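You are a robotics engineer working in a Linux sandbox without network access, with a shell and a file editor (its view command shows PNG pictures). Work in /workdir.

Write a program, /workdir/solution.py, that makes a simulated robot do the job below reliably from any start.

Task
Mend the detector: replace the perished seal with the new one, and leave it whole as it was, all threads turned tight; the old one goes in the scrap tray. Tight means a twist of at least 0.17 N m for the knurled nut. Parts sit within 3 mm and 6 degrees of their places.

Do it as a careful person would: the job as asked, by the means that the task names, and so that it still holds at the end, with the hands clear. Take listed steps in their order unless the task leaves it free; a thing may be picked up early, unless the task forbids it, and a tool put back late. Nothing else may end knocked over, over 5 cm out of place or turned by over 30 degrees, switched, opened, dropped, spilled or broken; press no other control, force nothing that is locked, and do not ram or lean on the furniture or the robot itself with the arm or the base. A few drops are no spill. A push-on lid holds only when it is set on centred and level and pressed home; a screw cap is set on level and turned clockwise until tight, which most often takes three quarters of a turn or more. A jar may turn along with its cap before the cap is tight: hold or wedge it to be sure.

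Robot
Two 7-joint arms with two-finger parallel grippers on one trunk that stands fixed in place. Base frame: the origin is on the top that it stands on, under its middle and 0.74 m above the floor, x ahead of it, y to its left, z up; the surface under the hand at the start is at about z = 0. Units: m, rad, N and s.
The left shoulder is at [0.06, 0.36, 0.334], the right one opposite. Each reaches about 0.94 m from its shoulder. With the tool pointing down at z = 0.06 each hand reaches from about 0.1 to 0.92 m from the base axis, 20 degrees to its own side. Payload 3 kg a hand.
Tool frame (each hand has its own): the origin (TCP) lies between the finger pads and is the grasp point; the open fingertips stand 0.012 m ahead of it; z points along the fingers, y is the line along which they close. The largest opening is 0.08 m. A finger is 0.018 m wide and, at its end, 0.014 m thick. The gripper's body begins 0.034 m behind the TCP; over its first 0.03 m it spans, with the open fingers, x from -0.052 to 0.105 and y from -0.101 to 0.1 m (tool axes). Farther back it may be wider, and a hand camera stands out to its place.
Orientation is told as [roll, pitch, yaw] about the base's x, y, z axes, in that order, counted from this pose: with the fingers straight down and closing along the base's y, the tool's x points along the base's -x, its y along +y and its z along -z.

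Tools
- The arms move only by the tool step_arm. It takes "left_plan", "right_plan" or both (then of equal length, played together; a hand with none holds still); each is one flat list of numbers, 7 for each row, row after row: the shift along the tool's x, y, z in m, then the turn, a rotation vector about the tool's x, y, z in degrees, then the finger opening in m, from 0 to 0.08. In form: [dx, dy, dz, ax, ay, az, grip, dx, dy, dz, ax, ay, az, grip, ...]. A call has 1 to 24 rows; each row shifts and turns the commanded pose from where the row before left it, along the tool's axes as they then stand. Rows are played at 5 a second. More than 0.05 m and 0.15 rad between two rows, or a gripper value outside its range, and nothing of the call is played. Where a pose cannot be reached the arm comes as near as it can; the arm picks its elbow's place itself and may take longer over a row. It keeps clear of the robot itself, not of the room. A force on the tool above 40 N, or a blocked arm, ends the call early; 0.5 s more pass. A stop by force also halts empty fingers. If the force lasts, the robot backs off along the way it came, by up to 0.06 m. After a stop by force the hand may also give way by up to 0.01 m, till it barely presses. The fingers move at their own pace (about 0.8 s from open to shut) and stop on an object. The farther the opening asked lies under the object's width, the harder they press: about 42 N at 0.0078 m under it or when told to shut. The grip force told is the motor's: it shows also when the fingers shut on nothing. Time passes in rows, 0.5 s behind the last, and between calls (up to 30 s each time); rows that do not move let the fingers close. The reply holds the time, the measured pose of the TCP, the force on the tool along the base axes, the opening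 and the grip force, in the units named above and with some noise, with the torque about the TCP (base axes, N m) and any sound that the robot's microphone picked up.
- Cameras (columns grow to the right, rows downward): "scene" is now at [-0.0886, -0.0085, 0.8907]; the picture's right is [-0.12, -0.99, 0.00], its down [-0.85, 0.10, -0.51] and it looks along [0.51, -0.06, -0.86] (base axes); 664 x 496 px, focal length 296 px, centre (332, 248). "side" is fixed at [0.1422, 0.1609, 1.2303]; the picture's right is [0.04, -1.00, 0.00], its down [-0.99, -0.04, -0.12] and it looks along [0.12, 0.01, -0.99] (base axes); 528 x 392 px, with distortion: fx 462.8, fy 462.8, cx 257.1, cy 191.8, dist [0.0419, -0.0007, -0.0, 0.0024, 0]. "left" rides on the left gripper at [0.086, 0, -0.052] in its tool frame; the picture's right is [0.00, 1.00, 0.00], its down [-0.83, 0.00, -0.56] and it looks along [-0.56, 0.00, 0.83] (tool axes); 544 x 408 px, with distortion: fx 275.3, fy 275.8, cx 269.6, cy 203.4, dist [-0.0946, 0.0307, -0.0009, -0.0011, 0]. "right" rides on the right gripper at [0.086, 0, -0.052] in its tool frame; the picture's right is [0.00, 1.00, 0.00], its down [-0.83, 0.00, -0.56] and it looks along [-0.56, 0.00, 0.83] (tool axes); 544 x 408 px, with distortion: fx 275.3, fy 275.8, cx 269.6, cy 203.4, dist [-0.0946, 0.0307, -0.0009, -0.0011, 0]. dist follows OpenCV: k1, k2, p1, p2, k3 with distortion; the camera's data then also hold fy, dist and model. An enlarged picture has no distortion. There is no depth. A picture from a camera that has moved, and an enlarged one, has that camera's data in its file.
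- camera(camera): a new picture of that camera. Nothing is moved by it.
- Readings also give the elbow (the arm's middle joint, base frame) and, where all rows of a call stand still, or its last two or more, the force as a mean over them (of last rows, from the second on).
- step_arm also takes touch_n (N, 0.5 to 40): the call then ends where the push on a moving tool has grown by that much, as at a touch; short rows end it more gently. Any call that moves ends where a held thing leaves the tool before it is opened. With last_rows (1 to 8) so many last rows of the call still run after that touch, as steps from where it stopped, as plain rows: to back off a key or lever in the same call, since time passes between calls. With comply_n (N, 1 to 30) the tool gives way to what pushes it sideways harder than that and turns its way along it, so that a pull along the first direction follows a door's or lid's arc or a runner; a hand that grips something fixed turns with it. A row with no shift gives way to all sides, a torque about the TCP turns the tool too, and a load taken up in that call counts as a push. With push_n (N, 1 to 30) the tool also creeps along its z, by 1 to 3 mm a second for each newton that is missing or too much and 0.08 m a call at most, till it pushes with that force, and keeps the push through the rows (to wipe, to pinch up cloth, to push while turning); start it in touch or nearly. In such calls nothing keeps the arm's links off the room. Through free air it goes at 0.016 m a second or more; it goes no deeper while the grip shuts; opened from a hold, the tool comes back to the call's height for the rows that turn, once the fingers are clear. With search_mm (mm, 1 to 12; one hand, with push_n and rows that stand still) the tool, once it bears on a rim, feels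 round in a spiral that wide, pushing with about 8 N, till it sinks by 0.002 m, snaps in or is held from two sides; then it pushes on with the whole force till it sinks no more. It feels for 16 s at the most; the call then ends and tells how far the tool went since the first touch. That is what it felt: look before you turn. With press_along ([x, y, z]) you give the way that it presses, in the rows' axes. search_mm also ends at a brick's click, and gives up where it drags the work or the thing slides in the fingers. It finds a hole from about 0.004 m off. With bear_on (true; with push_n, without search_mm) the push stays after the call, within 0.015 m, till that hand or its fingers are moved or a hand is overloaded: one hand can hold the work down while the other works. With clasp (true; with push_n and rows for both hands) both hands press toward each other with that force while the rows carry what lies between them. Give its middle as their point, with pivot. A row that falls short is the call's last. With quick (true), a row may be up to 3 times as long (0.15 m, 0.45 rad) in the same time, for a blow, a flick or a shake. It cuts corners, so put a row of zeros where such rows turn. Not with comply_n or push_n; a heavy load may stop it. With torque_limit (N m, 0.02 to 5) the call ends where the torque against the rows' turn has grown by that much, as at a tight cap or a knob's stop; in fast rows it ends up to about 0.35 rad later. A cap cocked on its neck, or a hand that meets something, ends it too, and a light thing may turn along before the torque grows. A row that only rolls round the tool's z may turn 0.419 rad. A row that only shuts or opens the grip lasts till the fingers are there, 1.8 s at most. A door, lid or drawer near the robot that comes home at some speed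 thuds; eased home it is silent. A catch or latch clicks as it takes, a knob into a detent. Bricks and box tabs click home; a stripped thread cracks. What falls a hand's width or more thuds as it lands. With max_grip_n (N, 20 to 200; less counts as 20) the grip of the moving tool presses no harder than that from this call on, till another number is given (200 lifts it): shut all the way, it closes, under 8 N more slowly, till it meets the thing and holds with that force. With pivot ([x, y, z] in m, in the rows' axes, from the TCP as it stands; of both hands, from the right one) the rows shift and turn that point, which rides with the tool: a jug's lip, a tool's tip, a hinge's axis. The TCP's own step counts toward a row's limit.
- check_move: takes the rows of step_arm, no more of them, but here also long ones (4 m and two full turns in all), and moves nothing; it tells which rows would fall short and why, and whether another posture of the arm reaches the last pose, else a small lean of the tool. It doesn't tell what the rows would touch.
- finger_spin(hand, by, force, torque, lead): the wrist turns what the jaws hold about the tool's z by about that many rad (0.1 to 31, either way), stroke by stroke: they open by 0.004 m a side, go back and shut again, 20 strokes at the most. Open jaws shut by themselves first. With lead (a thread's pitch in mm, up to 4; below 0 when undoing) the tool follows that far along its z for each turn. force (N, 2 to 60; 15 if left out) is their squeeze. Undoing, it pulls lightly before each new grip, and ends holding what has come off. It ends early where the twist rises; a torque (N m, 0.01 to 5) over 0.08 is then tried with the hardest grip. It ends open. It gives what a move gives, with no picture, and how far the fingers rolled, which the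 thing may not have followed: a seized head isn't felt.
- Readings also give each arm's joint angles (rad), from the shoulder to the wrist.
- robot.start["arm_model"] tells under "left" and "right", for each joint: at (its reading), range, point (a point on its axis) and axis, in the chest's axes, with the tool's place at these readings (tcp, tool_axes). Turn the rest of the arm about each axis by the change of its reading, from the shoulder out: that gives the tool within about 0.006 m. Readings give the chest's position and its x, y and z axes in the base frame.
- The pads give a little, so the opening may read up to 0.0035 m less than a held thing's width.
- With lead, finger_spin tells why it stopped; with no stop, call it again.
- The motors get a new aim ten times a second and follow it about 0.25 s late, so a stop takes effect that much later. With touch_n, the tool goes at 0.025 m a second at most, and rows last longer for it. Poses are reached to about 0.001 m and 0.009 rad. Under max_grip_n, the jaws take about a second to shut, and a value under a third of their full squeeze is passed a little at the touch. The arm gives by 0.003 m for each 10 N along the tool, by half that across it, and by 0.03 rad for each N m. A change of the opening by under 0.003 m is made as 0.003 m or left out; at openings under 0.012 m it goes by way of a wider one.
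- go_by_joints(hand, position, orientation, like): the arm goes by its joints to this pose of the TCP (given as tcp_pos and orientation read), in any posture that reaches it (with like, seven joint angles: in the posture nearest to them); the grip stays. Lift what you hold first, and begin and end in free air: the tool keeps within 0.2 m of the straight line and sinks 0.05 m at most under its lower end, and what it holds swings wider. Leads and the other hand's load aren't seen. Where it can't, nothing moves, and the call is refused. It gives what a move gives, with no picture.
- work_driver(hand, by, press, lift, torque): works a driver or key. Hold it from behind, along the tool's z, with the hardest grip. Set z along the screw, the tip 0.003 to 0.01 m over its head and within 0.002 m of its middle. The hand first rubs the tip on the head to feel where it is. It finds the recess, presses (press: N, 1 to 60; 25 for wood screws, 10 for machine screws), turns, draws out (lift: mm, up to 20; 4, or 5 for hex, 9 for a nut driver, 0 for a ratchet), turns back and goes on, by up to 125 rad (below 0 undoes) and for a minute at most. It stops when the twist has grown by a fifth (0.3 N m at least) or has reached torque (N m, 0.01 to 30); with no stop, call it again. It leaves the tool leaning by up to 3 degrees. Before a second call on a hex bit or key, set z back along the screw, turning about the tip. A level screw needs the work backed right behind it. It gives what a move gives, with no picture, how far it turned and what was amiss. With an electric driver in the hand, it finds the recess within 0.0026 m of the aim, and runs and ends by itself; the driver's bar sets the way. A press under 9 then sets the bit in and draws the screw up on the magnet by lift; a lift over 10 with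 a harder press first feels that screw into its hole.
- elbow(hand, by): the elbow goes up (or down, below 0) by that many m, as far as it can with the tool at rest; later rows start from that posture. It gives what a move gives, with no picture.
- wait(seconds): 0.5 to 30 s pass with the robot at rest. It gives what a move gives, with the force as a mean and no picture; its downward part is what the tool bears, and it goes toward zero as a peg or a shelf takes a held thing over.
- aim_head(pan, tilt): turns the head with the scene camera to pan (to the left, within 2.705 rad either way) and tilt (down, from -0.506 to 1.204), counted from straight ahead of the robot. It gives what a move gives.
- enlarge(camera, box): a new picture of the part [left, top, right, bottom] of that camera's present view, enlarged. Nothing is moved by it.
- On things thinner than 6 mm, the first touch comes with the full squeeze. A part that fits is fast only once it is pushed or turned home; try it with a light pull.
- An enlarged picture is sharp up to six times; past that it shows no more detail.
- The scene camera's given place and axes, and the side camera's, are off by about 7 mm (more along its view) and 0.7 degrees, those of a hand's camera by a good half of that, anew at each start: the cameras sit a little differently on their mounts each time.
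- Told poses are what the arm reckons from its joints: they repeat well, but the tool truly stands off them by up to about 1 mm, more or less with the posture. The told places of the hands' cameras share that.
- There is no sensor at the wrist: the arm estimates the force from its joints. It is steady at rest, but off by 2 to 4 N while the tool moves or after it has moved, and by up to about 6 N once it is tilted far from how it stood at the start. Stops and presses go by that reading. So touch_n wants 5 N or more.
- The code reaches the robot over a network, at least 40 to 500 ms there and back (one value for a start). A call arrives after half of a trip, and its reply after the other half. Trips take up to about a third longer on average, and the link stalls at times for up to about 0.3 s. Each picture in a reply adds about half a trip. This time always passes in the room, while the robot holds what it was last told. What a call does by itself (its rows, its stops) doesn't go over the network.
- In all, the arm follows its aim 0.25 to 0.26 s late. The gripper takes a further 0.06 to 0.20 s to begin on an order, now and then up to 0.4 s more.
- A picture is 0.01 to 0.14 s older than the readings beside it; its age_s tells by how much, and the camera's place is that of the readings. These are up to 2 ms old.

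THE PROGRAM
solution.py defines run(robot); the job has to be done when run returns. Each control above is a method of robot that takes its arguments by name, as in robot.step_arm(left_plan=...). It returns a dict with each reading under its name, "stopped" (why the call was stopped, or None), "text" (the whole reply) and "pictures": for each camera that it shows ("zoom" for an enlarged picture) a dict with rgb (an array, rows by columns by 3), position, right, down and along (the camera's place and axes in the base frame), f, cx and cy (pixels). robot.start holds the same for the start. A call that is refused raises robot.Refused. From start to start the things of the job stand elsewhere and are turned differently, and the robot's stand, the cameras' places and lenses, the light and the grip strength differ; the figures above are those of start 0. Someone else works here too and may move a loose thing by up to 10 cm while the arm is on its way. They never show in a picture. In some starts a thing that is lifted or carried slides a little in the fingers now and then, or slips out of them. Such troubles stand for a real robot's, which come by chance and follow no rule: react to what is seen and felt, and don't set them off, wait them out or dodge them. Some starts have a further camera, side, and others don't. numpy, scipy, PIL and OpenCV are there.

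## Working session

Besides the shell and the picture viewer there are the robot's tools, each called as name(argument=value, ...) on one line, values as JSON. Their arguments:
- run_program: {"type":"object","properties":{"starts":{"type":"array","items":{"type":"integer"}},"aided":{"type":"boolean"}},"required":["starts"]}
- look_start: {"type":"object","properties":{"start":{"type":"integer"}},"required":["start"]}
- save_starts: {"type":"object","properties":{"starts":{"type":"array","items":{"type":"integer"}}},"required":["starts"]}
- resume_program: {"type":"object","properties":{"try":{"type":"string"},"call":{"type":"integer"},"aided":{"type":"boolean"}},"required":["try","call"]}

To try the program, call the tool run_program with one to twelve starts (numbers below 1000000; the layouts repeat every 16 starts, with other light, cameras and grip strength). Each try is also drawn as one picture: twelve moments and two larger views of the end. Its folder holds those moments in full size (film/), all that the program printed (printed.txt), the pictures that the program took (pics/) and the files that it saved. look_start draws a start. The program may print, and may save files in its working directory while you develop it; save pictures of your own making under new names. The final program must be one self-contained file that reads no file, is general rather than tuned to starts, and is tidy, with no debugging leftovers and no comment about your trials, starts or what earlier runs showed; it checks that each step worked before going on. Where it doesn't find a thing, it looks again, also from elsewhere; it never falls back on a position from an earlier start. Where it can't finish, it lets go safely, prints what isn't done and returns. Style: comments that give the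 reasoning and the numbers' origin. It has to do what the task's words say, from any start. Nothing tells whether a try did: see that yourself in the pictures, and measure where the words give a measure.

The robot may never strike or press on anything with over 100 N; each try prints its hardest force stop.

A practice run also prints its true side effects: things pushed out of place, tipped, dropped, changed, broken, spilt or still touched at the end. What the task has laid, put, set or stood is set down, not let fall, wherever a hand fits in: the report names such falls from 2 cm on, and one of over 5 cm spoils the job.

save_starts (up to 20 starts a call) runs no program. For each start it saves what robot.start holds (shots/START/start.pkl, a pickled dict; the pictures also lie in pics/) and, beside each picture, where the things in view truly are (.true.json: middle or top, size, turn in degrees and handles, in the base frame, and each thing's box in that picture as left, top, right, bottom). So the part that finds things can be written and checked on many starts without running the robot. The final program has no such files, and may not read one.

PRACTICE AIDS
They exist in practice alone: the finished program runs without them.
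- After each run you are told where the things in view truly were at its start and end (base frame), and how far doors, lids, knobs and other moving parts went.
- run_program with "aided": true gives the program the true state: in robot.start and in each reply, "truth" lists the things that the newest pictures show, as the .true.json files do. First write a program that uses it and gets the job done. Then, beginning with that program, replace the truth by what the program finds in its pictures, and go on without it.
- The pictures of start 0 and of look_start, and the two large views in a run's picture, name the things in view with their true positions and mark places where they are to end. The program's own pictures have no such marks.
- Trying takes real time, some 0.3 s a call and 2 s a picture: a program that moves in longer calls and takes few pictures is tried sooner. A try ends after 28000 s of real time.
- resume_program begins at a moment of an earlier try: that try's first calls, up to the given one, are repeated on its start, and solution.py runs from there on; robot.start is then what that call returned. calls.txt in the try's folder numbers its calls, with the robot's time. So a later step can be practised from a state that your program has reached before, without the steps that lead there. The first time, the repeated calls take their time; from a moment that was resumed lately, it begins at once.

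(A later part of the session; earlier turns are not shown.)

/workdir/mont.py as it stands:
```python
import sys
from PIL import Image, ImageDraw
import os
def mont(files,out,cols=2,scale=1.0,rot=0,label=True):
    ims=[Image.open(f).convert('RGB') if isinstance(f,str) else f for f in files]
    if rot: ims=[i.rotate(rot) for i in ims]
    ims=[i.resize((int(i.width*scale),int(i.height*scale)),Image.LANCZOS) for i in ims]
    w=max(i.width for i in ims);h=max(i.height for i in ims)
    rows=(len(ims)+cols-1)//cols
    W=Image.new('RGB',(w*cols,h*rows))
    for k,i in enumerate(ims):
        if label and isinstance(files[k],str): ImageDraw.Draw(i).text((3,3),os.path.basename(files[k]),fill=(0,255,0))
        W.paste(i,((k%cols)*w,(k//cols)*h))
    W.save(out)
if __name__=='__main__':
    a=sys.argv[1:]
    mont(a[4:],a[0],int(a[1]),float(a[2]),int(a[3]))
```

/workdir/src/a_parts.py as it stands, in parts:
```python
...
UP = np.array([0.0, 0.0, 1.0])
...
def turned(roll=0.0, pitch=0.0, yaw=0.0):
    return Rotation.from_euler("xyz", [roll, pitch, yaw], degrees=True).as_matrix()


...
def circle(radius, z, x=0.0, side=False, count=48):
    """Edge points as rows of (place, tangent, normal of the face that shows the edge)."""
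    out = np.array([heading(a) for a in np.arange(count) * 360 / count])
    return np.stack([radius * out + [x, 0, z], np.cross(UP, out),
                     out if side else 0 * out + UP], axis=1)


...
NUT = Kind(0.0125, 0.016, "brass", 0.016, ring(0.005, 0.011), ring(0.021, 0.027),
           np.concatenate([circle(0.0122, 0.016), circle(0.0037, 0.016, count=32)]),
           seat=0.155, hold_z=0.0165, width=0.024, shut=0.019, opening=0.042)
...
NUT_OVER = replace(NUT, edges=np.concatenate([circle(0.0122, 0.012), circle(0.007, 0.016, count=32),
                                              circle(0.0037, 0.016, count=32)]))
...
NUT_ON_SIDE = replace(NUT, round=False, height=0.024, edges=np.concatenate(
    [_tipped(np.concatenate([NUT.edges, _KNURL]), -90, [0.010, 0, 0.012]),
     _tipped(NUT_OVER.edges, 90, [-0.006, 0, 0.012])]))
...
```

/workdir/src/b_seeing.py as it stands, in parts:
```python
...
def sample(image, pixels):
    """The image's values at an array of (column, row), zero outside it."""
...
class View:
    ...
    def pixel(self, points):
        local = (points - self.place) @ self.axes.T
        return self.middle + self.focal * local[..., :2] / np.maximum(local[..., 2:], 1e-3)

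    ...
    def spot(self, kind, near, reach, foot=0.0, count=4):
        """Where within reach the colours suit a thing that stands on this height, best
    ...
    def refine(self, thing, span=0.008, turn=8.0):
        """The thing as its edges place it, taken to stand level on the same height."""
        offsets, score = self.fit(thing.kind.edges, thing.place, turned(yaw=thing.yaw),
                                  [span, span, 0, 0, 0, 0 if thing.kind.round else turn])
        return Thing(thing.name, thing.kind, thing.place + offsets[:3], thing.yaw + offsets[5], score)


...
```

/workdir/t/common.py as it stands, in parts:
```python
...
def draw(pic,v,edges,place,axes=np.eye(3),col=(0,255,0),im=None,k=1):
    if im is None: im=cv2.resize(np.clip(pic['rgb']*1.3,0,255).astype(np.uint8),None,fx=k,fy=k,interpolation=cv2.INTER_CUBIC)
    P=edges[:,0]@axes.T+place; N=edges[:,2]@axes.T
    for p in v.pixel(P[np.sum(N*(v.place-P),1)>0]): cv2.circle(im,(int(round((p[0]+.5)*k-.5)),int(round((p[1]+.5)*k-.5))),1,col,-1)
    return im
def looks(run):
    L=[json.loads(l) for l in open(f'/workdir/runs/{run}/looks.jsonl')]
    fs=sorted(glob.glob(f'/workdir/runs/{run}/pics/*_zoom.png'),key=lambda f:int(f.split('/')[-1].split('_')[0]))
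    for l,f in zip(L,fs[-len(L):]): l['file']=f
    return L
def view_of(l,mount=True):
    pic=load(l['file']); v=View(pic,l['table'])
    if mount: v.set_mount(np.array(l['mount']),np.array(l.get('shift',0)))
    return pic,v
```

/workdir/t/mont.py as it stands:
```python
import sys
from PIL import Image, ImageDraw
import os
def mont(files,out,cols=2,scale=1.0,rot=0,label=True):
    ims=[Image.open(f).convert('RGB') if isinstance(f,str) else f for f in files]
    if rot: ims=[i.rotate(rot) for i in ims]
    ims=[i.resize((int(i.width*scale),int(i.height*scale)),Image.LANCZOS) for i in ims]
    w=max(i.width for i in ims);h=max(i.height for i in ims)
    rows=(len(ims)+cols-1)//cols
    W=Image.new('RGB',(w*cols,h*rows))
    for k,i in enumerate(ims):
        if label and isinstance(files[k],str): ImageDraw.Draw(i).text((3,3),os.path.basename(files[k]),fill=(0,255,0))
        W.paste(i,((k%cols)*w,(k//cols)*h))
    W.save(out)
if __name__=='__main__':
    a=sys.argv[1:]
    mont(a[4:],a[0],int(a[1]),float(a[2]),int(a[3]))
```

```bash
cd /workdir && tail -c +29001 src/d_job.py; cat build.sh mk.sh lg.sh pm.sh dev/*.py exp/e5.py t/common.py
```

```text
ngle(np.degrees(np.arctan2(line[1], line[0])), self.detector.yaw))
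        self.keep_room()

    def spin_nut(self, way, strokes, lead=PITCH, shut=NUT.shut):
        """Strokes of grip, turn, open and turn back (way 1 undoes), following the thread."""
        self.hand.twist(strokes * [(shut, way * STROKE, way * lead * STROKE / 360),
                                   (NUT_FREE, -way * STROKE, 0)])

    def unscrew(self, nut):
        """Run a nut off its thread and lift it; a light pull tells whether it is free."""
        hand = self.hand
        pose = self.round_nut(nut, nut.place[2] + NUT.hold_z)
        hand.go(self.aside(pose, -STROKE / 2))
        hand.jaws(NUT.shut)
        if not self.holds(NUT):
            nut.place = at_height(nut.place, 0)
            raise Trouble("a nut is no longer on its stud")
        loose = nut.home + THREAD * UP
        if nut.place[2] < loose[2]:
            self.spin_nut(1, 1, shut=0.0)       # the hardest grip breaks it loose
            self.spin_nut(1, round(THREAD / PITCH * 360 / STROKE) - 1)
        nut.place = loose
        for _ in range(8):
            hand.go(Pose(loose + NUT.hold_z * UP, self.detector.yaw - STROKE / 2))
            self.spin_nut(1, 1, lead=0)
            hand.twist([(NUT.shut, STROKE, 0)])
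            self.take_hold(nut)
            if not hand.feel(self.hold.pose.raised(0.012), step=0.002, touch=8):
                hand.go(hand.pose.at(ABOVE), step=0.005, touch=15)
                return self.check_hold()
            note("still on")
            hand.go(self.hold.pose, step=0.002, touch=7)
            self.let_go(loose, NUT_FREE)
        raise Trouble("a nut does not come off")

    def screw_on(self, nut):
        """Set the held nut on its stud and run it down to a turn short of the head, which
        would tilt if one nut were tight before the other is on."""
        hand, loose = self.hand, nut.home + THREAD * UP
        if not self.put_on(grasp_pose(NUT, loose, self.detector.yaw + STROKE / 2), 0.016):
            # A nut that cannot be lifted again has caught the thread, wherever the hand is.
            if not hand.feel(hand.pose.raised(0.012), step=0.002, touch=8):
                raise Trouble("a nut does not go onto its stud")
        hand.twist([(NUT.shut, -STROKE, 0)])
        self.let_go(nut.home, NUT_FREE)
        hand.go(Pose(loose + NUT.hold_z * UP, self.detector.yaw + STROKE / 2))
        self.spin_nut(-1, 17)

    def run_down(self, nut):
        """Turn a nut the last turn and a half onto the head; once it is there, the pads skid."""
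        pose = self.round_nut(nut, NUT.seat + NUT.hold_z)
        self.hand.go(self.aside(pose, STROKE / 2))
        self.spin_nut(-1, 5, lead=0)

    def tighten(self, nut):
        """Turn a nut with the hardest grip until the pads skid, then measure the twist that
        it holds. That rises and falls with each rib of the knurl, so try at several angles."""
        hand = self.hand
        self.fit(nut)
        for _ in range(4):
            pose = self.round_nut(nut, NUT.seat + NUT.hold_z)
            hand.go(self.aside(pose, 50))
            hand.twist([(0.0, -100, 0), (NUT_FREE, 100, 0)], pace=6)
            for _ in range(8):
                hand.twist([(0.0, -12, 0)], pace=4)
                twist = hand.let_twist_go(NUT_FREE)
                note("twist", twist)
                if twist >= TIGHT and self.sits(nut):
                    return
            self.run_down(nut)
        raise Trouble("a nut does not get tight")

    # -------------------------------------------------------------------- steps

    def seat_pose(self, thing):
        """The hand round the head or the tube in the whole detector."""
        if thing is self.tube:
            return self.between_studs(TUBE.seat + TUBE.hold_z)
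        return grasp_pose(HEAD, thing.home, self.detector.yaw)

    def take_off(self, thing):
        """Take a part off the detector and see that it stands upright on the table."""
        if thing.on_detector and not self.hold:
            if thing in self.nuts:
                self.unscrew(thing)
            else:
                try:
                    self.grasp(thing, self.seat_pose(thing))
                except Trouble:
                    if not self.hold and not self.hand.grips and self.hand.opening == thing.kind.shut:
                        thing.place = at_height(thing.place, 0)
                    raise
        for _ in range(6):
            if self.hold:
                self.park()
            self.find(thing)
            pose = self.best_grasp(thing)
            if pose.pitch == 0:
                return pose
            self.come_over(lambda: self.best_grasp(thing))
            self.grasp(thing, pose)
        raise Trouble(f"the {thing.name} cannot be stood upright in a free place")

    def fit(self, thing):
        """Put a part in its place and see that it sits there. One that sits badly goes back
        to the table for a fresh grasp."""
        if thing.on_detector and not self.hold and self.sits(thing):
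            return
        self.grasp(thing, self.take_off(thing))
        if thing in self.nuts:
            self.screw_on(thing)
        else:
            # The descent is felt from just over the studs: the palm's for the tube, the plate's for the head.
            if not self.put_on(self.seat_pose(thing), 0.06 if thing is self.tube else 0.033):
                raise Trouble(f"the {thing.name} does not go home")
            self.let_go(thing.home)
        if not self.sits(thing):
            raise Trouble(f"the {thing.name} does not sit at its place")

    def lift_old_seal(self):
        hand = self.hand
        hand.opening = OLD_SEAL.opening
        self.come_over(lambda: self.upright(self.sideways_grasp()))
        grasp = self.sideways_grasp()
        note("sideways", grasp.place, grasp.yaw)
        hand.go(self.upright(grasp), grasp.at(0.225))
        hand.settle(grasp.at(0.195))
        # Down to 0.060 the fingers' lower edges still overlap the seal by 3 mm.
        if hand.feel(grasp.at(0.075)) or hand.feel(grasp, step=0.002) > 0.0045:
            raise Trouble("the hand met something on the way down to the perished seal")
        hand.jaws(OLD_SEAL.shut)
        if hand.width < 0.046:          # the bare spigot is 0.040 wide, the seal on it 0.051
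            self.old_seal.place = at_height(self.old_seal.place, 0)
            raise Trouble("the perished seal is no longer on its seat")
        self.hold = Hold(self.old_seal, hand.pose, hand.width)
        if hand.feel(grasp.at(0.09), step=0.004, touch=15) or hand.width < 0.046:
            raise Slipped("the perished seal does not come up")
        # Leaving the float it goes oval at once, which the robot takes for a loss.
        with contextlib.suppress(Slipped):
            hand.go(grasp.at(0.125), step=0.002, touch=15)
        hand.jaws(OLD_SEAL.shut)
        self.check_hold()
        hand.go(grasp.at(0.225), step=0.01)
        self.check_hold()

    def see_tray(self, tray):
        view = self.look()
        found = [view.refine(c) for c in self.candidates(view, tray, tray.place, 0.15)]
        note("tray", tray.place, [(f.place, f.yaw, f.score) for f in found])
        if found:
            self.put_at(tray, found[0])
        return bool(found)

    def scrap_old_seal(self):
        hand, seal = self.hand, self.old_seal
        if not self.hold and seal.on_detector:
            self.lift_old_seal()
        elif not self.hold and seal.place[2] == 0:
            self.grasp(seal, self.take_off(seal))
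        if self.hold:
            for _ in range(3):
                pose, expected = self.come_over(self.tray_pose), self.tray.place
                hand.go(pose.at(0.13), step=0.03)
                if not self.see_tray(self.tray):
                    self.search(self.tray, self.see_tray)
                elif apart(self.tray.place, expected) < 0.012:
                    break
            pose = self.tray_pose()
            hand.go(pose.at(0.13), pose.raised(0.028), step=0.02)
            self.check_hold()
            if hand.feel(pose, step=0.003) > 0.01:
                raise Trouble("the hand met something on the way down to the tray")
            self.let_go(at_height(self.tray.place, TRAY_FLOOR), 0.058)
            hand.go(pose.at(0.13), step=0.02)
        else:
            self.travel(Pose(at_height(self.tray.place, 0.16), easy_yaw(self.tray.place)))
        view = self.look()
        found = [view.refine(c) for c in view.spot(OLD_SEAL, self.tray.place, 0.12, TRAY_FLOOR)]
        note("in tray", [(f.place, f.score, view.share("grey", circle(0.035, 0)[:, 0] + f.place)) for f in found])
        if not any(f.score > 0.4 and view.share("grey", circle(0.035, 0)[:, 0] + f.place) > 0.5 for f in found):
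            seal.place = at_height(seal.place, 0)
            raise Trouble("the perished seal is not to be seen in the tray")
        # The hand is righted over the detector: near its own shoulder the arm has no room for it.
        self.travel(Pose(at_height(self.detector.place, 0.24), easy_yaw(self.detector.place) - 45))

    def fit_new_seal(self):
        """The palm meets the float at 0.070, with the seal 0.003 past the spigot's rim. From
        there the spigot guides it the last 0.015."""
        hand, seal = self.hand, self.new_seal
        if self.hold or not seal.on_detector:
            self.grasp(seal, self.take_off(seal))
        elif self.sits(seal, 0.5):
            return
        else:
            hand.opening = 0.06         # it hangs on the rim: take it again from there
        pose = self.between_studs(0.0712)
        self.travel(pose.at(ABOVE))
        hand.settle(pose.at(0.195))
        blocked = hand.feel(pose.at(0.135))
        if self.hold:
            self.check_hold()
        # On the float the seal is round again, and the jaws are forced open.
        if blocked or hand.feel(pose.at(0.085), step=0.003):
            raise Trouble("the hand met something on the way down to the seal's seat")
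        hand.go(pose, step=0.002)
        if not self.hold:
            hand.jaws(NEW_SEAL.shut)
            self.hold = Hold(seal, pose, hand.width)
        if hand.width < 0.046:
            self.let_go(at_height(seal.home, 0), 0.06)
            raise Trouble("the new seal is not on the float")
        # With under 1 mm of play, one side may rest on the rim: sway it until that side is off.
        along, across = 0.003 * heading(pose.yaw), 0.0012 * heading(pose.yaw + 90)
        hand.go(*[Pose(pose.place + off, pose.yaw) for off in (-along, across, along, -across, 0)], step=0.0012)
        self.let_go(seal.home, 0.06)
        hand.go(pose.at(ABOVE), step=0.02)
        if not self.sits(seal, 0.5):
            raise Trouble("the new seal does not lie on its seat")

    def finish(self):
        if not self.sits(self.head):
            raise Trouble("the vent head does not sit at its place")
        self.hand.go(self.hand.pose.at(HIGH), step=0.03)

    def steps(self):
        first, second = self.nuts
        return [("finding the things", self.survey),
                ("feeling for the studs", self.feel_studs),
                ("first nut off", lambda: self.take_off(first)),
                ("second nut off", lambda: self.take_off(second)),
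                ("vent head off", lambda: self.take_off(self.head)),
                ("sight tube off", lambda: self.take_off(self.tube)),
                ("perished seal into the scrap tray", self.scrap_old_seal),
                ("new seal on", self.fit_new_seal),
                ("sight tube on", lambda: self.fit(self.tube)),
                ("vent head on", lambda: self.fit(self.head)),
                ("second nut on", lambda: self.fit(second)),
                ("first nut on", lambda: self.fit(first)),
                ("first nut snug", lambda: self.run_down(first)),
                ("second nut snug", lambda: self.run_down(second)),
                ("second nut tight", lambda: self.tighten(second)),
                ("first nut tight", lambda: self.tighten(first)),
                ("last look", self.finish)]

    def attempt(self, what, step):
        """Run a step, and again from where things then are if it goes wrong."""
        for _ in range(4):
            try:
                note("STEP", what)
                step()
                return True
            except (Trouble, self.robot.Refused) as trouble:
                print(f"{what}: {trouble}")
                note("TROUBLE", trouble)
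                self.look()
                with contextlib.suppress(Trouble, self.robot.Refused):
                    self.recover(trouble)
        return False

    def give_up(self):
        """Set down what is held and keep the hand clear."""
        with contextlib.suppress(Trouble, self.robot.Refused):
            if self.hold:
                self.park()
            self.hand.go(self.hand.pose.at(HIGH), step=0.02, touch=15)


def run(robot):
    job, undone = Job(robot), []
    steps = job.steps()
    for index, (what, step) in enumerate(steps):
        if job.attempt(what, step):
            continue
        job.give_up()
        if step == job.scrap_old_seal and not job.old_seal.on_detector:
            undone.append(what)         # the detector can be made whole all the same
        else:
            undone += [later for later, _ in steps[index:]]
            break
    if undone:
        print("Not done:", ", ".join(undone))
    else:
        print("Done: the new seal is in, the perished one in the scrap tray, and both nuts are tight.")
#!/bin/bash
cd /workdir; cat src/[a-z]_*.py dev/proxy.py > solution.py; python3 -c "import ast;ast.parse(open('/workdir/solution.py').read())"
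#!/bin/bash
# mk.sh exp/file.py [RUN N]: solution = sources + state of look N + experiment (redefines run) + proxy
cd /workdir
echo > /tmp/state.py
if [ -n "$2" ]; then python3 - $2 $3 > /tmp/state.py <<'P'
import json,sys
L=list(map(json.loads,open(f'/workdir/runs/{sys.argv[1]}/looks.jsonl')))
l=[l for l in L if l['n']<=int(sys.argv[2]) and l['camera']=='right'][-1]
lf=[t['centre'] for k in L for t in (k['truth'] or []) if t['name']=='leaflet']
sc=[k['shift'] for k in L if k['camera']=='scene']
l.pop('truth'); l['leaflet']=lf[0] if lf else None; l['scene']=sc[-1] if sc else None
print('STATE =',l)
P
fi
cat src/[a-z]_*.py /tmp/state.py dev/restore.py $1 dev/proxy.py > solution.py; python3 -c "import ast;ast.parse(open('/workdir/solution.py').read())"
#!/bin/bash
# usage: lg.sh rundir [from to]  : full log between call numbers; without: notes only
cd /workdir; R=runs/$1
if [ -z "$2" ]; then grep -E '^N|^H|^P [0-9]+ [a-z]+ .+|!!|^R|Error' $R/log.txt | sed 's/ q=\[[^]]*\]//' | cut -c1-${W:-230}
else awk -v a=$2 -v b=$3 '$2>=a && $2<=b' $R/log.txt | sed "${Q:-s/ q=\[[^]]*\]//}" | cut -c1-${W:-230}; fi
#!/bin/bash
# pm.sh run cols scale n1 n2 ... : montage of pictures by my log's call numbers
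cd /workdir; python3 - "$@" <<'P'
import sys,glob,re
from PIL import Image,ImageDraw
from mont import mont
< truncated lines 312-787 >
...   for _ in range(it):
        pc,Rc,pts,axs=fk(h,q,True)
        e=np.r_[p-pc,Rot.from_matrix(R@Rc.T).as_rotvec()*0.3]
        if np.abs(e).max()<1e-4: break
        J=np.vstack([np.cross(axs,pc-pts).T,axs.T*0.3])
        dq=J.T@np.linalg.solve(J@J.T+1e-4*np.eye(6),e)
        dq*=min(1,0.3/np.abs(dq).max())
        q=np.clip(q+dq,rng[:,0],rng[:,1])
    return q,np.abs(e).max()
def ori(r,p,y): return Rot.from_euler('xyz',[r,p,y],degrees=True).as_matrix()@R0
if __name__=='__main__':
    print(fk('right',[0.716,0.211,0.314,2.271,-0.108,0.67,-0.459]))
    print(fk('right',[-0.08,0.459,1.126,2.238,-0.611,0.792,-3.442]))
import json,glob,numpy as np
def layout(s):
    o={}
    for f in glob.glob(f'/workdir/shots/{s}/pics/*.true.json'):
        for t in json.load(open(f))['things']:
            o[t['name']]=(np.array(t.get('centre',t.get('top')))[:2],t['yaw'])
    return o
import numpy as np, json, pickle
from scipy.spatial.transform import Rotation as Rot
R0=np.diag([-1.,1,-1])
LOG=open('log.txt','w')
def log(*a):
    print(*a,file=LOG,flush=True)
def ori(a): return Rot.from_euler('xyz',a,degrees=True).as_matrix()@R0
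def V(*a): return np.array(a,float)
np.set_printoptions(precision=4,suppress=True,linewidth=200)
def f(v,k=1,d=1): return '['+' '.join(f'{x*k:.{d}f}' for x in v)+']'
class Arm:
    def __init__(s,robot,h,grip=0.08):
        s.robot=robot; s.h=h; s.r=robot.start; s.grip=grip
        if h+'_tcp_pos' not in s.r: s.r=robot.wait(seconds=0.5)
        s.sync()
    def meas(s):
        p=np.array(s.r[s.h+'_tcp_pos']); a=np.degrees(s.r[s.h+'_orientation'])
        sg=1 if s.h=='right' else -1
        az=np.degrees(np.arctan2(p[1]+sg*0.36,p[0]-0.06))
        g=az-sg*np.degrees(s.r[s.h+'_joint angles'][6])
        a[2]+=360*np.round((g-a[2])/360)
        return p,a
    def sync(s): s.p,s.a=s.meas()
    def rep(s,tag='',quiet=False):
        r=s.r;h=s.h
        extra=[l[:90] for l in r['text'].split('\n') if not any(l.startswith(k) for k in ('time_s','left_','right_','chest','head pan','left joints','right joints','stops so','stopped'))]
        p,a=s.meas()
        log(('. ' if quiet and not extra and not r['stopped'] else '')+f"{tag} t={r['time_s']} p={f(p,1000)} a={f(a)} e={f(p-s.p,1000)} F={f(r[h+'_force'])} M={f(r[h+'_moment'],1,2)} w={r[h+'_grip_width']*1000:.1f} gf={r[h+'_grip_force']} q={f(r[h+'_joint angles'],1,2)}", (r['stopped'] or '')[:95], extra or '')
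    def rows(s,p,a,grip,step=0.04,astep=8):
        n=int(max(np.linalg.norm(p-s.p)/step,np.linalg.norm(a-s.a)/astep))+1
        rows=[]
        for i in range(n):
            Ra=ori(s.a+(a-s.a)*i/n); Rb=ori(s.a+(a-s.a)*(i+1)/n)
            rows.append(list(Ra.T@(p-s.p)/n)+list(Rot.from_matrix(Ra.T@Rb).as_rotvec(degrees=True))+[grip])
        return rows
    def play(s,rows,**kw):
        for i in range(0,len(rows),24):
            s.r=s.robot.step_arm(**{s.h+'_plan':[float(x) for row in rows[i:i+24] for x in row]},**kw)
            if s.r['stopped'] or 'out of reach' in s.r['text']: break
    def check(s,kw):
        if 'out of reach' in s.r['text'] or (s.r['stopped'] and not ('touch_n' in kw or 'torque_limit' in kw)): raise SystemError('abort')
        if s.r['stopped']:
            if 'measured one' in s.r['stopped']: s.sync()
            else: s.p=s.meas()[0]
    def move(s,p=None,yaw=None,pitch=None,roll=None,grip=None,step=0.04,astep=8,hold=0,tag=None,**kw):
        p=s.p if p is None else np.array(p,float); a=s.a.copy()
        for i,v in enumerate((roll,pitch,yaw)):
            if v is not None: a[i]=v
        if grip is not None: s.grip=grip
        s.play(s.rows(p,a,s.grip,step,astep)+[[0]*6+[s.grip]]*hold,**kw)
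        s.p,s.a=p,a
        s.rep(tag or 'move',tag is None); s.check(kw)
        return s.r
    def by(s,d,**kw): return s.move(s.p+np.array(d),**kw)
    def jaws(s,w,**kw):
        s.grip=w; s.play([[0]*6+[w]],**kw); s.rep('jaws')
    def wait(s,t=0.5):
        s.r=s.robot.wait(seconds=t); s.rep('wait')
    def call(s,name,**kw):
        s.r=getattr(s.robot,name)(hand=s.h,**kw); s.rep(name); s.sync()
def truth(robot,cam='side',box=None,names=None):
    r=robot.camera(camera=cam) if box is None else robot.enlarge(camera=cam,box=box)
    o=[]
    for t in r.get('truth',[]):
        if (names is None and t['name'] not in('leaflet','scrap tray')) or (names and t['name'] in names): o.append(f"{t['name']} {f(t.get('centre'),1000,0)} y{t.get('yaw'):.0f} t{t.get('tilt')}")
    log('   T','; '.join(o))
    return r
def roll_rows(deg,w,per=24):
    n=int(np.ceil(abs(deg)/per))
    return [[0,0,0,0,0,-deg/n,w]]*n
def roll(A,deg,w,per=24,pre=None,post=None,tag='roll',**kw):
    rows=([[0]*6+[pre]] if pre is not None else [])+roll_rows(deg,w,per)+([[0]*6+[post]] if post is not None else [])
    A.play(rows,**kw); A.a=A.a+V(0,0,deg); A.grip=w if post is None else post
    A.rep(tag); A.check(kw)
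    if A.r['stopped']: A.a[2]=A.meas()[1][2]
def put(A,p,z0,opening,yaw=None,up=0.22):
    A.move(V(p[0],p[1],max(up,A.p[2])),yaw=yaw,roll=0,pitch=0)
    A.move(V(p[0],p[1],z0+0.006))
    A.move(V(p[0],p[1],z0-0.008),touch_n=5,step=0.0012,tag='touch')
    A.jaws(opening); A.move(V(p[0],p[1],up))
def proj(pic,P):
    d=np.array(P)-pic['position']; x=d@pic['right']/(d@pic['along']); y=d@pic['down']/(d@pic['along'])
    k=pic.get('dist',np.zeros(5)); r2=x*x+y*y; g=1+k[0]*r2+k[1]*r2*r2
    return pic['cx']+pic['f']*x*g, pic['cy']+pic.get('fy',pic['f'])*y*g
def zoom(robot,cam,P,size,names=()):
    pic=robot.camera(camera=cam)['pictures'][cam]
    u,v=proj(pic,P); h=size/2*pic['f']/np.linalg.norm(P-pic['position']); H,W=pic['rgb'].shape[:2]; w=h*W/H
    u=np.clip(u,w,W-w); v=np.clip(v,h,H-h)
    return truth(robot,cam,[int(u-w),int(v-h),int(u+w),int(v+h)],names=names)
import sys; sys.path.insert(0,'dev')
import json,glob,numpy as np,cv2,pickle
S=420
def px(p): return (int(210-p[1]*S*0.62),int(330-p[0]*S*0.62*1.0))
tiles=[]
for s in range(16):
    T={}
    for f in glob.glob(f'shots/{s}/pics/*.true.json'):
        for t in json.load(open(f))['things']:
            if 'centre' in t: T[t['name']+str(t['centre'])]=t
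    im=np.full((380,420,3),255,np.uint8)
    for t in T.values():
        c=np.array(t['centre']); a=np.radians(t['yaw']); R=np.array([[np.cos(a),-np.sin(a)],[np.sin(a),np.cos(a)]])
        pts=[px(c[:2]+R@(np.array(k)*t['size'][:2]/2)) for k in ((1,1),(1,-1),(-1,-1),(-1,1))]
        cv2.polylines(im,[np.array(pts)],True,{'seal':(255,0,0),'leaflet':(0,150,0)}.get(t['name'],(0,0,0)))
    for p in ((0,0),(0.06,0.36),(0.06,-0.36)): cv2.circle(im,px(p),int(0.07*S*0.62),(0,0,255))
    cv2.putText(im,str(s),(5,20),0,0.7,(0,0,0))
    cv2.rectangle(im,(0,0),(419,379),(128,128,128))
    tiles.append(im)
    d=pickle.load(open(f'shots/{s}/start.pkl','rb'))
    g=lambda n:([t for t in T.values() if t['name']==n]+[dict(centre=None,yaw=0)])[0]
    print(s,*[f"{n} {g(n)['centre']} {g(n)['yaw']:.0f};" for n in ('vent head','seal','scrap tray','leaflet')],'L',np.round(d['left_tcp_pos'],2),'R',np.round(d['right_tcp_pos'],2),list(d['pictures']).count('side'))
cv2.imwrite('/tmp/m.png',np.vstack([np.hstack(tiles[i*4:i*4+4]) for i in range(4)]))
print(np.array(d['arm_model']['right']['range']))


# ======== DEV ONLY ========
import re as _re, pickle as _pickle, traceback as _tb
_LOG=open('log.txt','w'); np.set_printoptions(precision=4,suppress=True,linewidth=250)
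_T=[0,0]; _YAWS=globals().get('_YAWS',())
def _f(v,k=1,d=1): return '['+' '.join(f'{x*k:.{d}f}' for x in v)+']'
def _s(a):
    if isinstance(a,float): return f'{a:.4g}'
    if isinstance(a,(list,tuple)): return '('+' '.join(_s(x) for x in a)+')'
    return str(a)
def note(*a): print(f'N {_T[0]} t={_T[1]}',*[_s(x) for x in a],file=_LOG,flush=True)
class _Proxy:
    def __init__(s,r): s._r=r; s.start=r.start; s.Refused=r.Refused; s._last={}
    def __getattr__(s,name):
        def call(**kw):
            try: r=getattr(s._r,name)(**kw)
            except s.Refused as x:
                print('R',name,x,file=_LOG,flush=True); raise
            _T[0]+=1; _T[1]=r.get('time_s',_T[1]); n=_T[0]
            if name=='check_move':
                if 'short' in r['text']: print('c',n,r['text'][:140].replace('\n',' '),file=_LOG,flush=True)
            elif 'right_tcp_pos' in r:
                h='left' if kw.get('hand')=='left' else 'right'
                extra=[l[:200] for l in r['text'].split('\n') if not any(l.startswith(k) for k in ('time_s','left_','right_','chest','head pan','left joints','right joints','stops so','stopped'))]
                st=r['stopped'] or ''
                st='TOUCH' if 'as much as was asked' in st else 'TORQUE' if 'amount asked' in st else ('!! '+st[:220] if st else '')
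                a={k:v for k,v in kw.items() if 'plan' not in k and k not in('like','position','orientation','hand')}
                print('m',n,f"t={r['time_s']}",name if name!='step_arm' else len(kw['right_plan'])//7,_f(r[h+'_tcp_pos'],1000),_f(np.degrees(r[h+'_orientation'])),'F'+_f(r[h+'_force']),f"Mz={r[h+'_moment'][2]:.2f} w={r[h+'_grip_width']*1000:.1f} gf={r[h+'_grip_force']}",a or '',st,('!! '+str(extra)) if extra else '','q='+_f(r[h+'_joint angles'],1,2),file=_LOG,flush=True)
            if r.get('pictures'):
                o=[]
                for t in r.get('truth',[]):
                    if t['name']=='leaflet': continue
                    c=t.get('centre',t.get('top')); x=f"{t['name'].split()[-1] if t['name']!='perished seal' else 'old'}{_f(c,1000,0)}"+(f"y{t.get('yaw'):.0f}" if t['name'] in('vent head','scrap tray')+_YAWS else '')+(f"t{t.get('tilt')}" if t.get('tilt') else '')
                    o.append(x)
                new=[x for x in o if x not in s._last]; s._last={**{k:v for k,v in s._last.items() if k.split('[')[0] not in [y.split('[')[0] for y in o]},**{x:1 for x in o}}
                _TR[0]=r.get('truth')
                print('P',n,kw.get('camera'),' '.join(new),file=_LOG,flush=True)
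            return r
        return call
_TR=[None]; _LK=open('looks.jsonl','w')
import json as _json, os as _os
_look=Job.look
def _dev_look(self,camera='right',at=None,half=0.0):
    v=_look(self,camera,at,half); p=self.hand.pose
    print(_json.dumps(dict(n=_T[0],camera=camera,mount=self.mounts[camera].tolist(),table=[float(x) for x in v.table],place=p.place.tolist(),angles=p.angles.tolist(),width=self.hand.width,shift=self.shifts[camera].tolist(),held=self.hold and self.hold.thing.name,truth=_TR[0],things=[(t.name,t.place.tolist(),float(t.yaw)) for t in self.things])),file=_LK,flush=True)
    if self.hold and camera=='right' and _TR[0]:
        nm={'new seal':'seal'}.get(self.hold.thing.name,self.hold.thing.name)
        c=sorted([t for t in _TR[0] if t['name']==nm],key=lambda t:np.linalg.norm(np.array(t['centre'])-p.place))
        if c: print('H',_T[0],nm,_f((np.array(c[0]['centre'])-p.place)@p.axes-[0,0,self.hold.thing.kind.hold_z-(0.04 if nm=='sight tube' else self.hold.thing.kind.height/2)],1000),'tilt',c[0]['tilt'],'w %.1f'%(self.hand.width*1000),file=_LOG,flush=True)
    return v
Job.look=_dev_look
_run=run
def run(robot):
    try: _run(_Proxy(robot))
    except Exception:
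        print(_tb.format_exc(),file=_LOG,flush=True); raise
import sys; sys.path.insert(0,'dev')
from kin import *; from lay import layout
rs=np.random.RandomState(0)
seen=set()
for s in range(16):
    o=layout(s); c,yw=o['vent head']
    k=(tuple(c),yw)
    if k in seen: continue
    seen.add(k)
    for h in ('right','left'):
      rng=np.array(M[h]['range'])
      for d in (42,138,-42,-138):
        d=d+yw+90
        p=np.r_[c-0.009*np.array([np.cos(np.radians(d)),np.sin(np.radians(d))]),0.056]
        R=ori(0,63,d+180)
        best=None
        for t in range(14):
            q0=rs.uniform(rng[:,0],rng[:,1])*0.7+0.3*np.array(M[h]['at'])
            q,e=ik(h,p,R,q0,40)
            if e>2e-4: continue
            pts=fk(h,q,True)[2]
            if pts[3][2]<0.25 or abs(q[2])>1.8: continue
            m=np.minimum(q-rng[:,0],rng[:,1]-q).min()
            if best is None or m>best[0]: best=(m,q,pts[3],pts[4])
        if best: print(s,c,h,int(d),'margin %.2f'%best[0],np.round(best[1],2),'elbow',np.round(best[2],2),'wrist',np.round(best[3],2))

def restore(robot):
    s=STATE
    r=robot.camera(camera='right'); pics=dict(r['pictures']); pics.update(robot.camera(camera='scene')['pictures'])
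    w=robot.wait(seconds=0.5)
    robot.start={**robot.start,**w,'pictures':pics}
    job=Job(robot)
    job.mounts['right']=np.array(s['mount']); job.shifts['right']=np.array(s['shift']); job.tables['right']=s['table']
    if s.get('scene'): job.shifts['scene']=np.array(s['scene'])
    th=s['things']; job.set_detector(np.array(th[0][1]),th[0][2])
    job.things=[job.detector,job.head,job.tube,job.old_seal,*job.nuts,job.new_seal,job.tray]
    for t,(n,p,y) in zip(job.things,th): t.place,t.yaw=np.array(p),y
    job.top.bare[:]=True
    if s.get('leaflet'): job.top.bare[np.linalg.norm(job.top.points[...,:2]-np.array(s['leaflet'][:2]),axis=-1)<0.12]=False
    job.top.measure(job.things)
    if s['held']:
        t=min([t for t in job.things if t.name==s['held']],key=lambda t:apart(t.place,job.hand.pose.place))
        job.hold=Hold(t,job.hand.pose,job.hand.width); job.hand.opening=t.kind.shut
    job.kept_free=np.array([[9.,9,9]])
    return job
_YAWS=('knurled nut',)
def run(robot):
    job=restore(robot); nut=job.nuts[0]; nut.place=at_height(nut.place,0)
    job.kept_free=np.array([[9.,9,9]])
    job.recover(Trouble('x'))
    job.attempt('off', lambda: job.take_off(nut))
    job.attempt('tight', lambda: job.tighten(job.nuts[1]))
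    hand=job.hand
    pose = job.round_nut(job.nuts[1], NUT.seat + NUT.hold_z)
    hand.go(job.aside(pose, 50))
    for _ in range(8):
        hand.twist([(0.0, -12, 0)], pace=4)
        note("twist", hand.let_twist_go(NUT_FREE))
    job.sits(job.nuts[1])
import sys,pickle,glob,json,time,numpy as np
from PIL import Image
for fn in sorted(glob.glob('/workdir/src/[a-z]_*.py')): exec(compile(open(fn).read(),fn,'exec'))
from mont import mont
np.set_printoptions(precision=2,suppress=True,linewidth=200)
def load(fn):
    j=json.load(open(fn.replace('.png','.json'))); j['rgb']=np.array(Image.open(fn).convert('RGB')); return j
def draw(pic,v,edges,place,axes=np.eye(3),col=(0,255,0),im=None,k=1):
    if im is None: im=cv2.resize(np.clip(pic['rgb']*1.3,0,255).astype(np.uint8),None,fx=k,fy=k,interpolation=cv2.INTER_CUBIC)
    P=edges[:,0]@axes.T+place; N=edges[:,2]@axes.T
    for p in v.pixel(P[np.sum(N*(v.place-P),1)>0]): cv2.circle(im,(int(round((p[0]+.5)*k-.5)),int(round((p[1]+.5)*k-.5))),1,col,-1)
    return im
def looks(run):
    L=[json.loads(l) for l in open(f'/workdir/runs/{run}/looks.jsonl')]
    fs=sorted(glob.glob(f'/workdir/runs/{run}/pics/*_zoom.png'),key=lambda f:int(f.split('/')[-1].split('_')[0]))
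    for l,f in zip(L,fs[-len(L):]): l['file']=f
    return L
def view_of(l,mount=True):
    pic=load(l['file']); v=View(pic,l['table'])
    if mount: v.set_mount(np.array(l['mount']),np.array(l.get('shift',0)))
    return pic,v
```

```bash
cd /workdir && ./lg.sh 037_start10 | head -50; cat pm.sh; ls runs/037_start10/pics | head -40
```

```text
P 1 right float[335 140 73] seal[436 147 6] tube[335 140 94] gasket[335 140 136] head[335 140 164]y-90 nut[335 181 163]y-90 nut[184 265 8]y-102t180 old[335 140 48] tray[394 -249 4]y-51 tray[394 -249 11]y-51
N 6 t=173.0 STEP off
N 13 t=178.6 search knurled nut (([0.184  0.2616 0.    ] 1.0) ([0.1922 0.2672 0.    ] 0.9959151) ([0.3547 0.0813 0.    ] 0.45621353))
N 27 t=187.8 close knurled nut [0.184  0.2616 0.    ] (([0.1866 0.26   0.    ] 0 0.7263 ) ([0.1832 0.2687 0.    ] 110.9 0.6293 SIDE) ([0.1853 0.2639 0.    ] 0 0.6223 OVER))
N 28 t=187.8 STEP tight
N 31 t=192.2 sits knurled nut [-0.2669  0.7583  0.    ] 0 0.7063 1
N 39 t=210.7 twist 0.35
N 41 t=211.8 sits knurled nut [-0.4788  0.8134  0.    ] 0 0.8427 1
N 47 t=221.5 twist 0.41
N 49 t=224.2 twist 0.2
N 51 t=227.0 twist 0.31
N 53 t=229.7 twist 0.29
N 55 t=233.0 twist 0.05
N 57 t=236.2 twist 0.3
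N 59 t=239.4 twist 0.14
N 61 t=242.4 twist 0.29
N 63 t=243.5 sits knurled nut [0.3082 0.3779 0.    ] 0 0.8625 1
#!/bin/bash
# pm.sh run cols scale n1 n2 ... : montage of pictures by my log's call numbers
cd /workdir; python3 - "$@" <<'P'
import sys,glob,re
from PIL import Image,ImageDraw
from mont import mont
run,cols,scale=sys.argv[1],int(sys.argv[2]),float(sys.argv[3]); ims=[]
def pics(run):
    ns=[int(l.split()[1]) for l in open(f'runs/{run}/log.txt') if l.startswith('P ')]
    fs=[f for f in sorted(glob.glob(f'runs/{run}/pics/*.png'),key=lambda f:int(f.split('/')[-1].split('_')[0])) if not f.split('/')[-1].startswith('000')]
    return dict(zip(ns,fs[-len(ns):]))
for a in sys.argv[4:]:
    r,n=(a.split(':') if ':' in a else (run,a))
    if ':' in a and '_' not in r: r=run.split('_')[0]+'_start'+r
    f=pics(r)[int(n)]; im=Image.open(f).convert('RGB').point(lambda v:min(255,int(v*1.25))).resize((544,408)); ImageDraw.Draw(im).text((3,3),a+' '+f.split('/')[-1],fill=(0,255,0)); ims.append(im)
mont(ims,'/tmp/m.png',cols,scale)
P
102_zoom.json
102_zoom.png
103_right.json
103_right.png
104_scene.json
104_scene.png
113_zoom.json
113_zoom.png
115_zoom.json
115_zoom.png
116_zoom.json
116_zoom.png
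129_zoom.json
129_zoom.png
131_zoom.json
131_zoom.png
135_zoom.json
135_zoom.png
147_zoom.json
147_zoom.png
171_zoom.json
171_zoom.png
```

```bash
cd /workdir && cat > t/t20.py <<'E'
exec(open('/workdir/t/common.py').read())
L=looks('037_start10')
l=[l for l in L if l['n']==27][0]
pic,v=view_of(l)
print(pic['rgb'].shape,l['place'],l['angles'])
ims=[Image.fromarray(np.clip(pic['rgb']*1.3,0,255).astype(np.uint8))]
for kind,p,y in ((NUT,[0.1866,0.26,0],0),(NUT_OVER,[0.1853,0.2639,0],0),(NUT_ON_SIDE,[0.1832,0.2687,0],110.9)):
    ims.append(Image.fromarray(draw(pic,v,kind.edges,np.array(p),turned(yaw=y))))
c=v.pixel(np.array([0.185,0.264,0.01])).astype(int)
ims=[i.crop((c[0]-150,c[1]-150,c[0]+150,c[1]+150)).resize((600,600),Image.BICUBIC) for i in ims]
mont(ims,'/tmp/m.png',2,1)
E
python3 t/t20.py
```

```text
(410, 544, 3) [0.1835, 0.261, 0.0605] [108.69009373631717, 0.0, 0.0]
```

View /tmp/m.png

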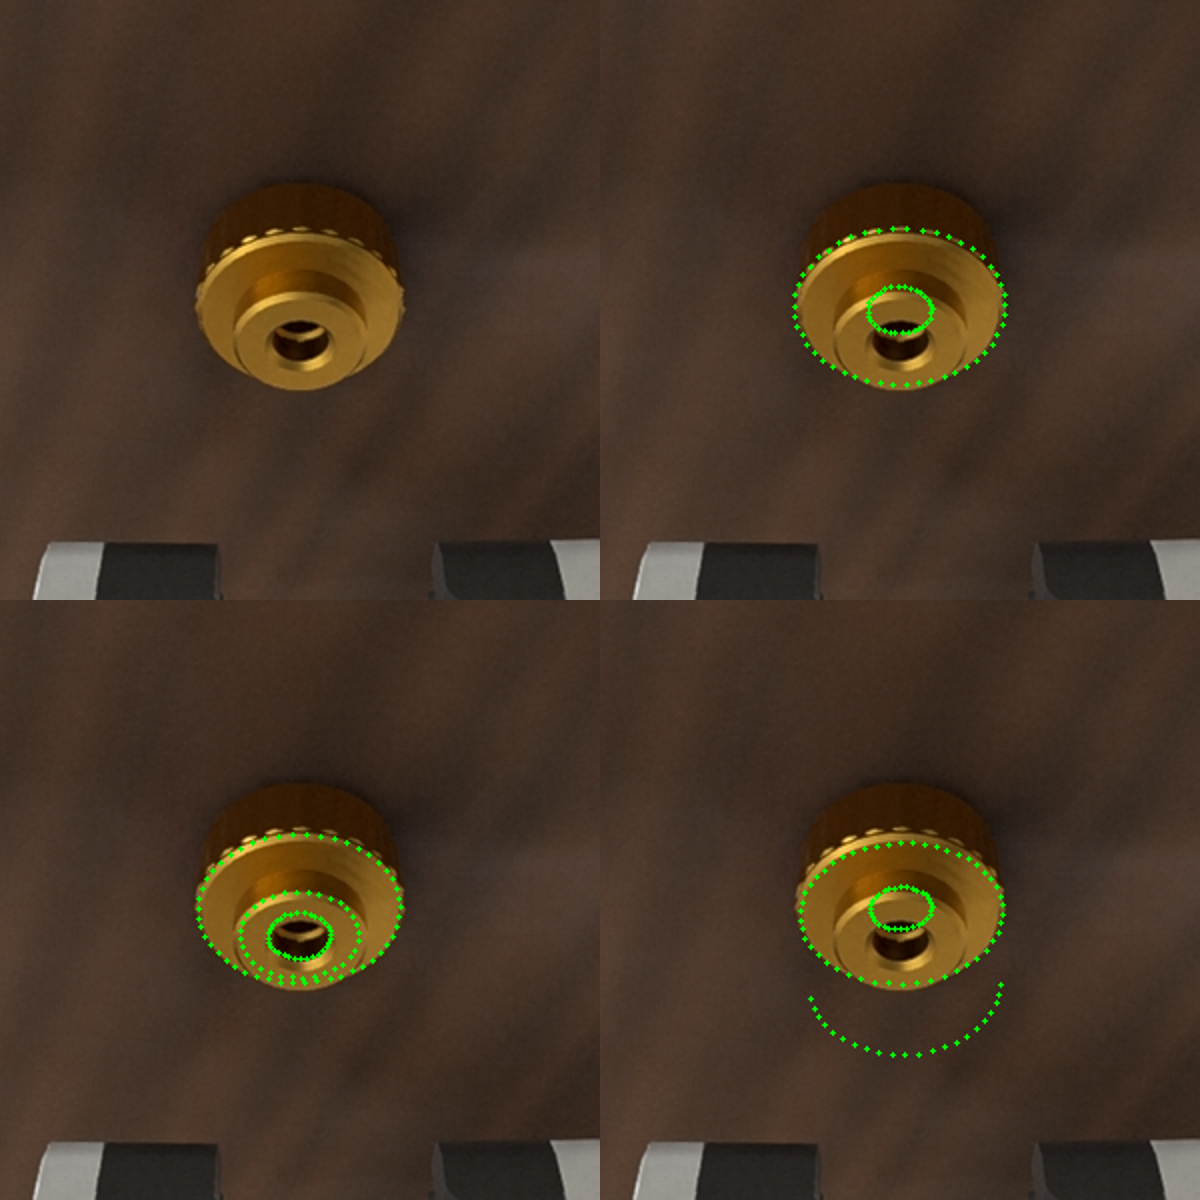

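```bash
cd /workdir && cat > t/t21.py <<'E'
exec(open('/workdir/t/common.py').read())
import re
OVER=replace(NUT, edges=np.concatenate([circle(0.0122, 0.011), circle(0.0075, 0.016, count=32), circle(0.0037, 0.016, count=32)]))
def hole(v,t):
    top=t.place+NUT.height*UP
    i,o=[np.median(sample(v.light,v.pixel(top+circle(r,0)[:,0]))) for r in (0.0018,0.0058)]
    return o-i
def go(run,n,p):
    l=[l for l in looks(run) if l['n']==n][0]; pic,v=view_of(l)
    c=v.spot(NUT,np.array(p),0.04)
    if not c: print(run,n,'none'); return
    a=v.refine(c[0]); b=v.refine(replace(c[0],kind=OVER))
    s=max([v.refine(replace(c[0],kind=NUT_ON_SIDE,yaw=y)).score for y in range(0,360,15)])
    print(run,n,'up %.2f %.2f  over %.2f %.2f side %.2f'%(a.score,hole(v,a),b.score,hole(v,b),s))
go('037_start10',27,[.185,.264,0])
for d in sorted(glob.glob('/workdir/runs/034_*')):
    run=d.split('/')[-1]
    for line in open(d+'/log.txt'):
        m=re.match(r'N (\d+) t=\S+ close knurled nut \[\s*(\S+)\s+(\S+)',line)
        if m: go(run,int(m[1]),[float(m[2]),float(m[3]),0])
E
python3 t/t21.py
```

```text
037_start10 27 up 0.73 -0.29  over 0.62 1.77 side 0.62
034_start0 78 up 0.88 2.11  over 0.38 -0.15 side 0.65
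034_start0 112 up 0.85 1.87  over 0.45 -0.20 side 0.63
034_start0 260 up 0.74 2.43  over 0.43 -0.10 side 0.53
034_start0 294 up 0.91 2.03  over 0.37 -0.16 side 0.65
034_start11 78 up 0.79 2.28  over 0.27 2.25 side 0.58
034_start11 112 up 0.84 2.51  over 0.41 -0.27 side 0.60
034_start12 77 up 0.77 1.95  over 0.53 0.03 side 0.63
034_start12 111 up 0.89 2.16  over 0.45 -0.18 side 0.65
034_start12 256 up 0.70 2.74  over 0.23 2.74 side 0.57
034_start12 293 up 0.77 1.94  over 0.48 -0.15 side 0.61
034_start14 77 up 0.69 2.45  over 0.41 0.05 side 0.66
034_start14 111 up 0.76 2.41  over 0.42 -0.04 side 0.65
034_start14 288 up 0.48 -0.12  over 0.51 -0.00 side 0.66
034_start14 297 up 0.73 2.24  over 0.41 0.02 side 0.61
034_start14 331 up 0.80 2.27  over 0.43 0.04 side 0.58
034_start2 77 up 0.71 1.76  over 0.52 0.01 side 0.67
034_start2 111 up 0.77 1.92  over 0.52 0.01 side 0.70
034_start2 264 up 0.76 1.92  over 0.52 -0.02 side 0.60
034_start2 298 up 0.68 1.75  over 0.57 -0.17 side 0.67
034_start4 77 up 0.80 2.60  over 0.43 0.07 side 0.63
034_start4 111 up 0.74 2.22  over 0.46 -0.10 side 0.56
034_start4 253 up 0.73 2.42  over 0.44 -0.09 side 0.55
034_start4 290 up 0.77 2.47  over 0.42 0.05 side 0.66
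034_start5 77 up 0.81 2.33  over 0.42 -0.17 side 0.60
034_start5 113 up 0.84 2.38  over 0.38 -0.03 side 0.55
034_start6 78 up 0.86 1.88  over 0.40 -0.10 side 0.65
034_start6 113 up 0.66 1.87  over 0.44 0.02 side 0.61
034_start6 262 up 0.88 1.78  over 0.52 -0.02 side 0.62
034_start6 296 up 0.89 1.91  over 0.40 -0.10 side 0.65
034_start7 78 up 0.74 2.12  over 0.37 -0.12 side 0.62
034_start7 112 up 0.71 1.55  over 0.38 -0.01 side 0.57
034_start7 259 up 0.86 2.97  over 0.36 -0.01 side 0.56
034_start7 295 up 0.76 1.98  over 0.37 -0.16 side 0.59
034_start8 77 up 0.75 2.43  over 0.38 -0.02 side 0.54
034_start8 112 up 0.77 2.19  over 0.36 -0.21 side 0.56
034_start8 263 none
034_start8 276 up 0.79 2.27  over 0.42 -0.06 side 0.54
034_start8 310 up 0.75 2.57  over 0.38 -0.03 side 0.55
034_start9 78 up 0.86 2.00  over 0.44 0.02 side 0.64
034_start9 112 up 0.81 2.03  over 0.32 2.11 side 0.63
034_start9 263 up 0.64 -0.05  over 0.67 -0.11 side 0.68
034_start9 272 up 0.75 2.20  over 0.37 -0.09 side 0.58
034_start9 306 up 0.84 2.20  over 0.46 -0.02 side 0.64
```

```bash
cd /workdir && ./pm.sh 034_start14 2 1 288 9:263; ./lg.sh 034_start14 284 298; ./lg.sh 034_start9 260 273
```

```text
m 284 t=480.6 1 [185.6 189.4 225.2] [-0.2 0.2 90.0] F[-0.3 2.2 -2.0] Mz=-0.22 w=72.5 gf=0.0   
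m 285 t=482.6 7 [211.7 -9.9 224.5] [0.1 -0.3 96.5] F[-0.2 0.8 -1.2] Mz=-0.33 w=72.5 gf=0.1   
P 286 right 
m 287 t=484.6 6 [210.3 -10.2 60.1] [0.1 -0.1 96.6] F[0.7 1.4 1.7] Mz=0.07 w=72.5 gf=0.1   
P 288 right nut[264 -21 8]
N 288 t=484.6 close knurled nut [ 0.211  -0.0097  0.    ] (([0.1926 0.0199 0.    ] 0 0.5351))
m 290 t=486.4 5 [210.3 -10.0 225.4] [0.0 -0.2 96.5] F[1.0 1.0 -1.2] Mz=-0.10 w=72.5 gf=0.1   
m 291 t=487.6 3 [192.8 19.8 224.2] [0.0 0.1 115.8] F[1.6 1.0 -1.2] Mz=-0.22 w=72.5 gf=0.0   
P 292 right 
N 292 t=487.6 moved? knurled nut [0.1926 0.0199 0.    ] [ 0.2645 -0.0207  0.    ] 0.99940014 0.773
m 294 t=489.1 3 [265.0 -20.8 224.2] [0.1 -0.1 118.7] F[0.3 1.5 -0.8] Mz=-0.15 w=72.5 gf=0.2   
P 295 right 
m 296 t=491.2 6 [264.3 -20.5 61.0] [0.1 -0.1 119.2] F[0.4 1.3 1.1] Mz=0.00 w=72.5 gf=0.0   
P 297 right 
N 297 t=491.2 close knurled nut [ 0.2645 -0.0207  0.    ] (([ 0.2646 -0.0211  0.    ] 0 0.75))
m 260 t=455.6 7 [284.5 15.3 225.0] [-0.1 0.0 89.3] F[-1.7 0.7 -0.8] Mz=0.03 w=72.4 gf=0.1   
P 261 right 
m 262 t=458.0 6 [283.9 15.7 61.4] [-0.1 0.0 89.1] F[0.4 2.2 0.5] Mz=0.08 w=72.4 gf=0.0   
P 263 right nut[259 63 8]
N 263 t=458.0 close knurled nut [0.2848 0.0154 0.    ] (([0.2651 0.0424 0.    ] 0 0.641))
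m 265 t=460.2 5 [283.7 15.9 226.0] [-0.2 -0.1 89.2] F[-0.6 1.5 0.0] Mz=-0.15 w=72.4 gf=0.1   
m 266 t=462.4 8 [265.6 42.5 224.6] [0.0 0.0 32.6] F[0.2 1.0 -0.2] Mz=0.00 w=72.4 gf=0.2   
P 267 right nut[238 102 8]
N 267 t=462.4 moved? knurled nut [0.2651 0.0424 0.    ] [0.237  0.1002 0.    ] 1.0 1
m 269 t=467.2 18 [236.7 100.3 224.7] [-0.1 0.0 174.0] F[-0.4 0.0 -0.2] Mz=0.03 w=72.4 gf=0.1   
P 270 right 
m 271 t=469.3 6 [236.7 100.2 60.6] [0.1 -0.1 174.0] F[-0.9 0.7 0.2] Mz=0.09 w=72.4 gf=0.1   
P 272 right 
N 272 t=469.3 close knurled nut [0.237  0.1002 0.    ] (([0.2367 0.102  0.    ] 0 0.75))
```

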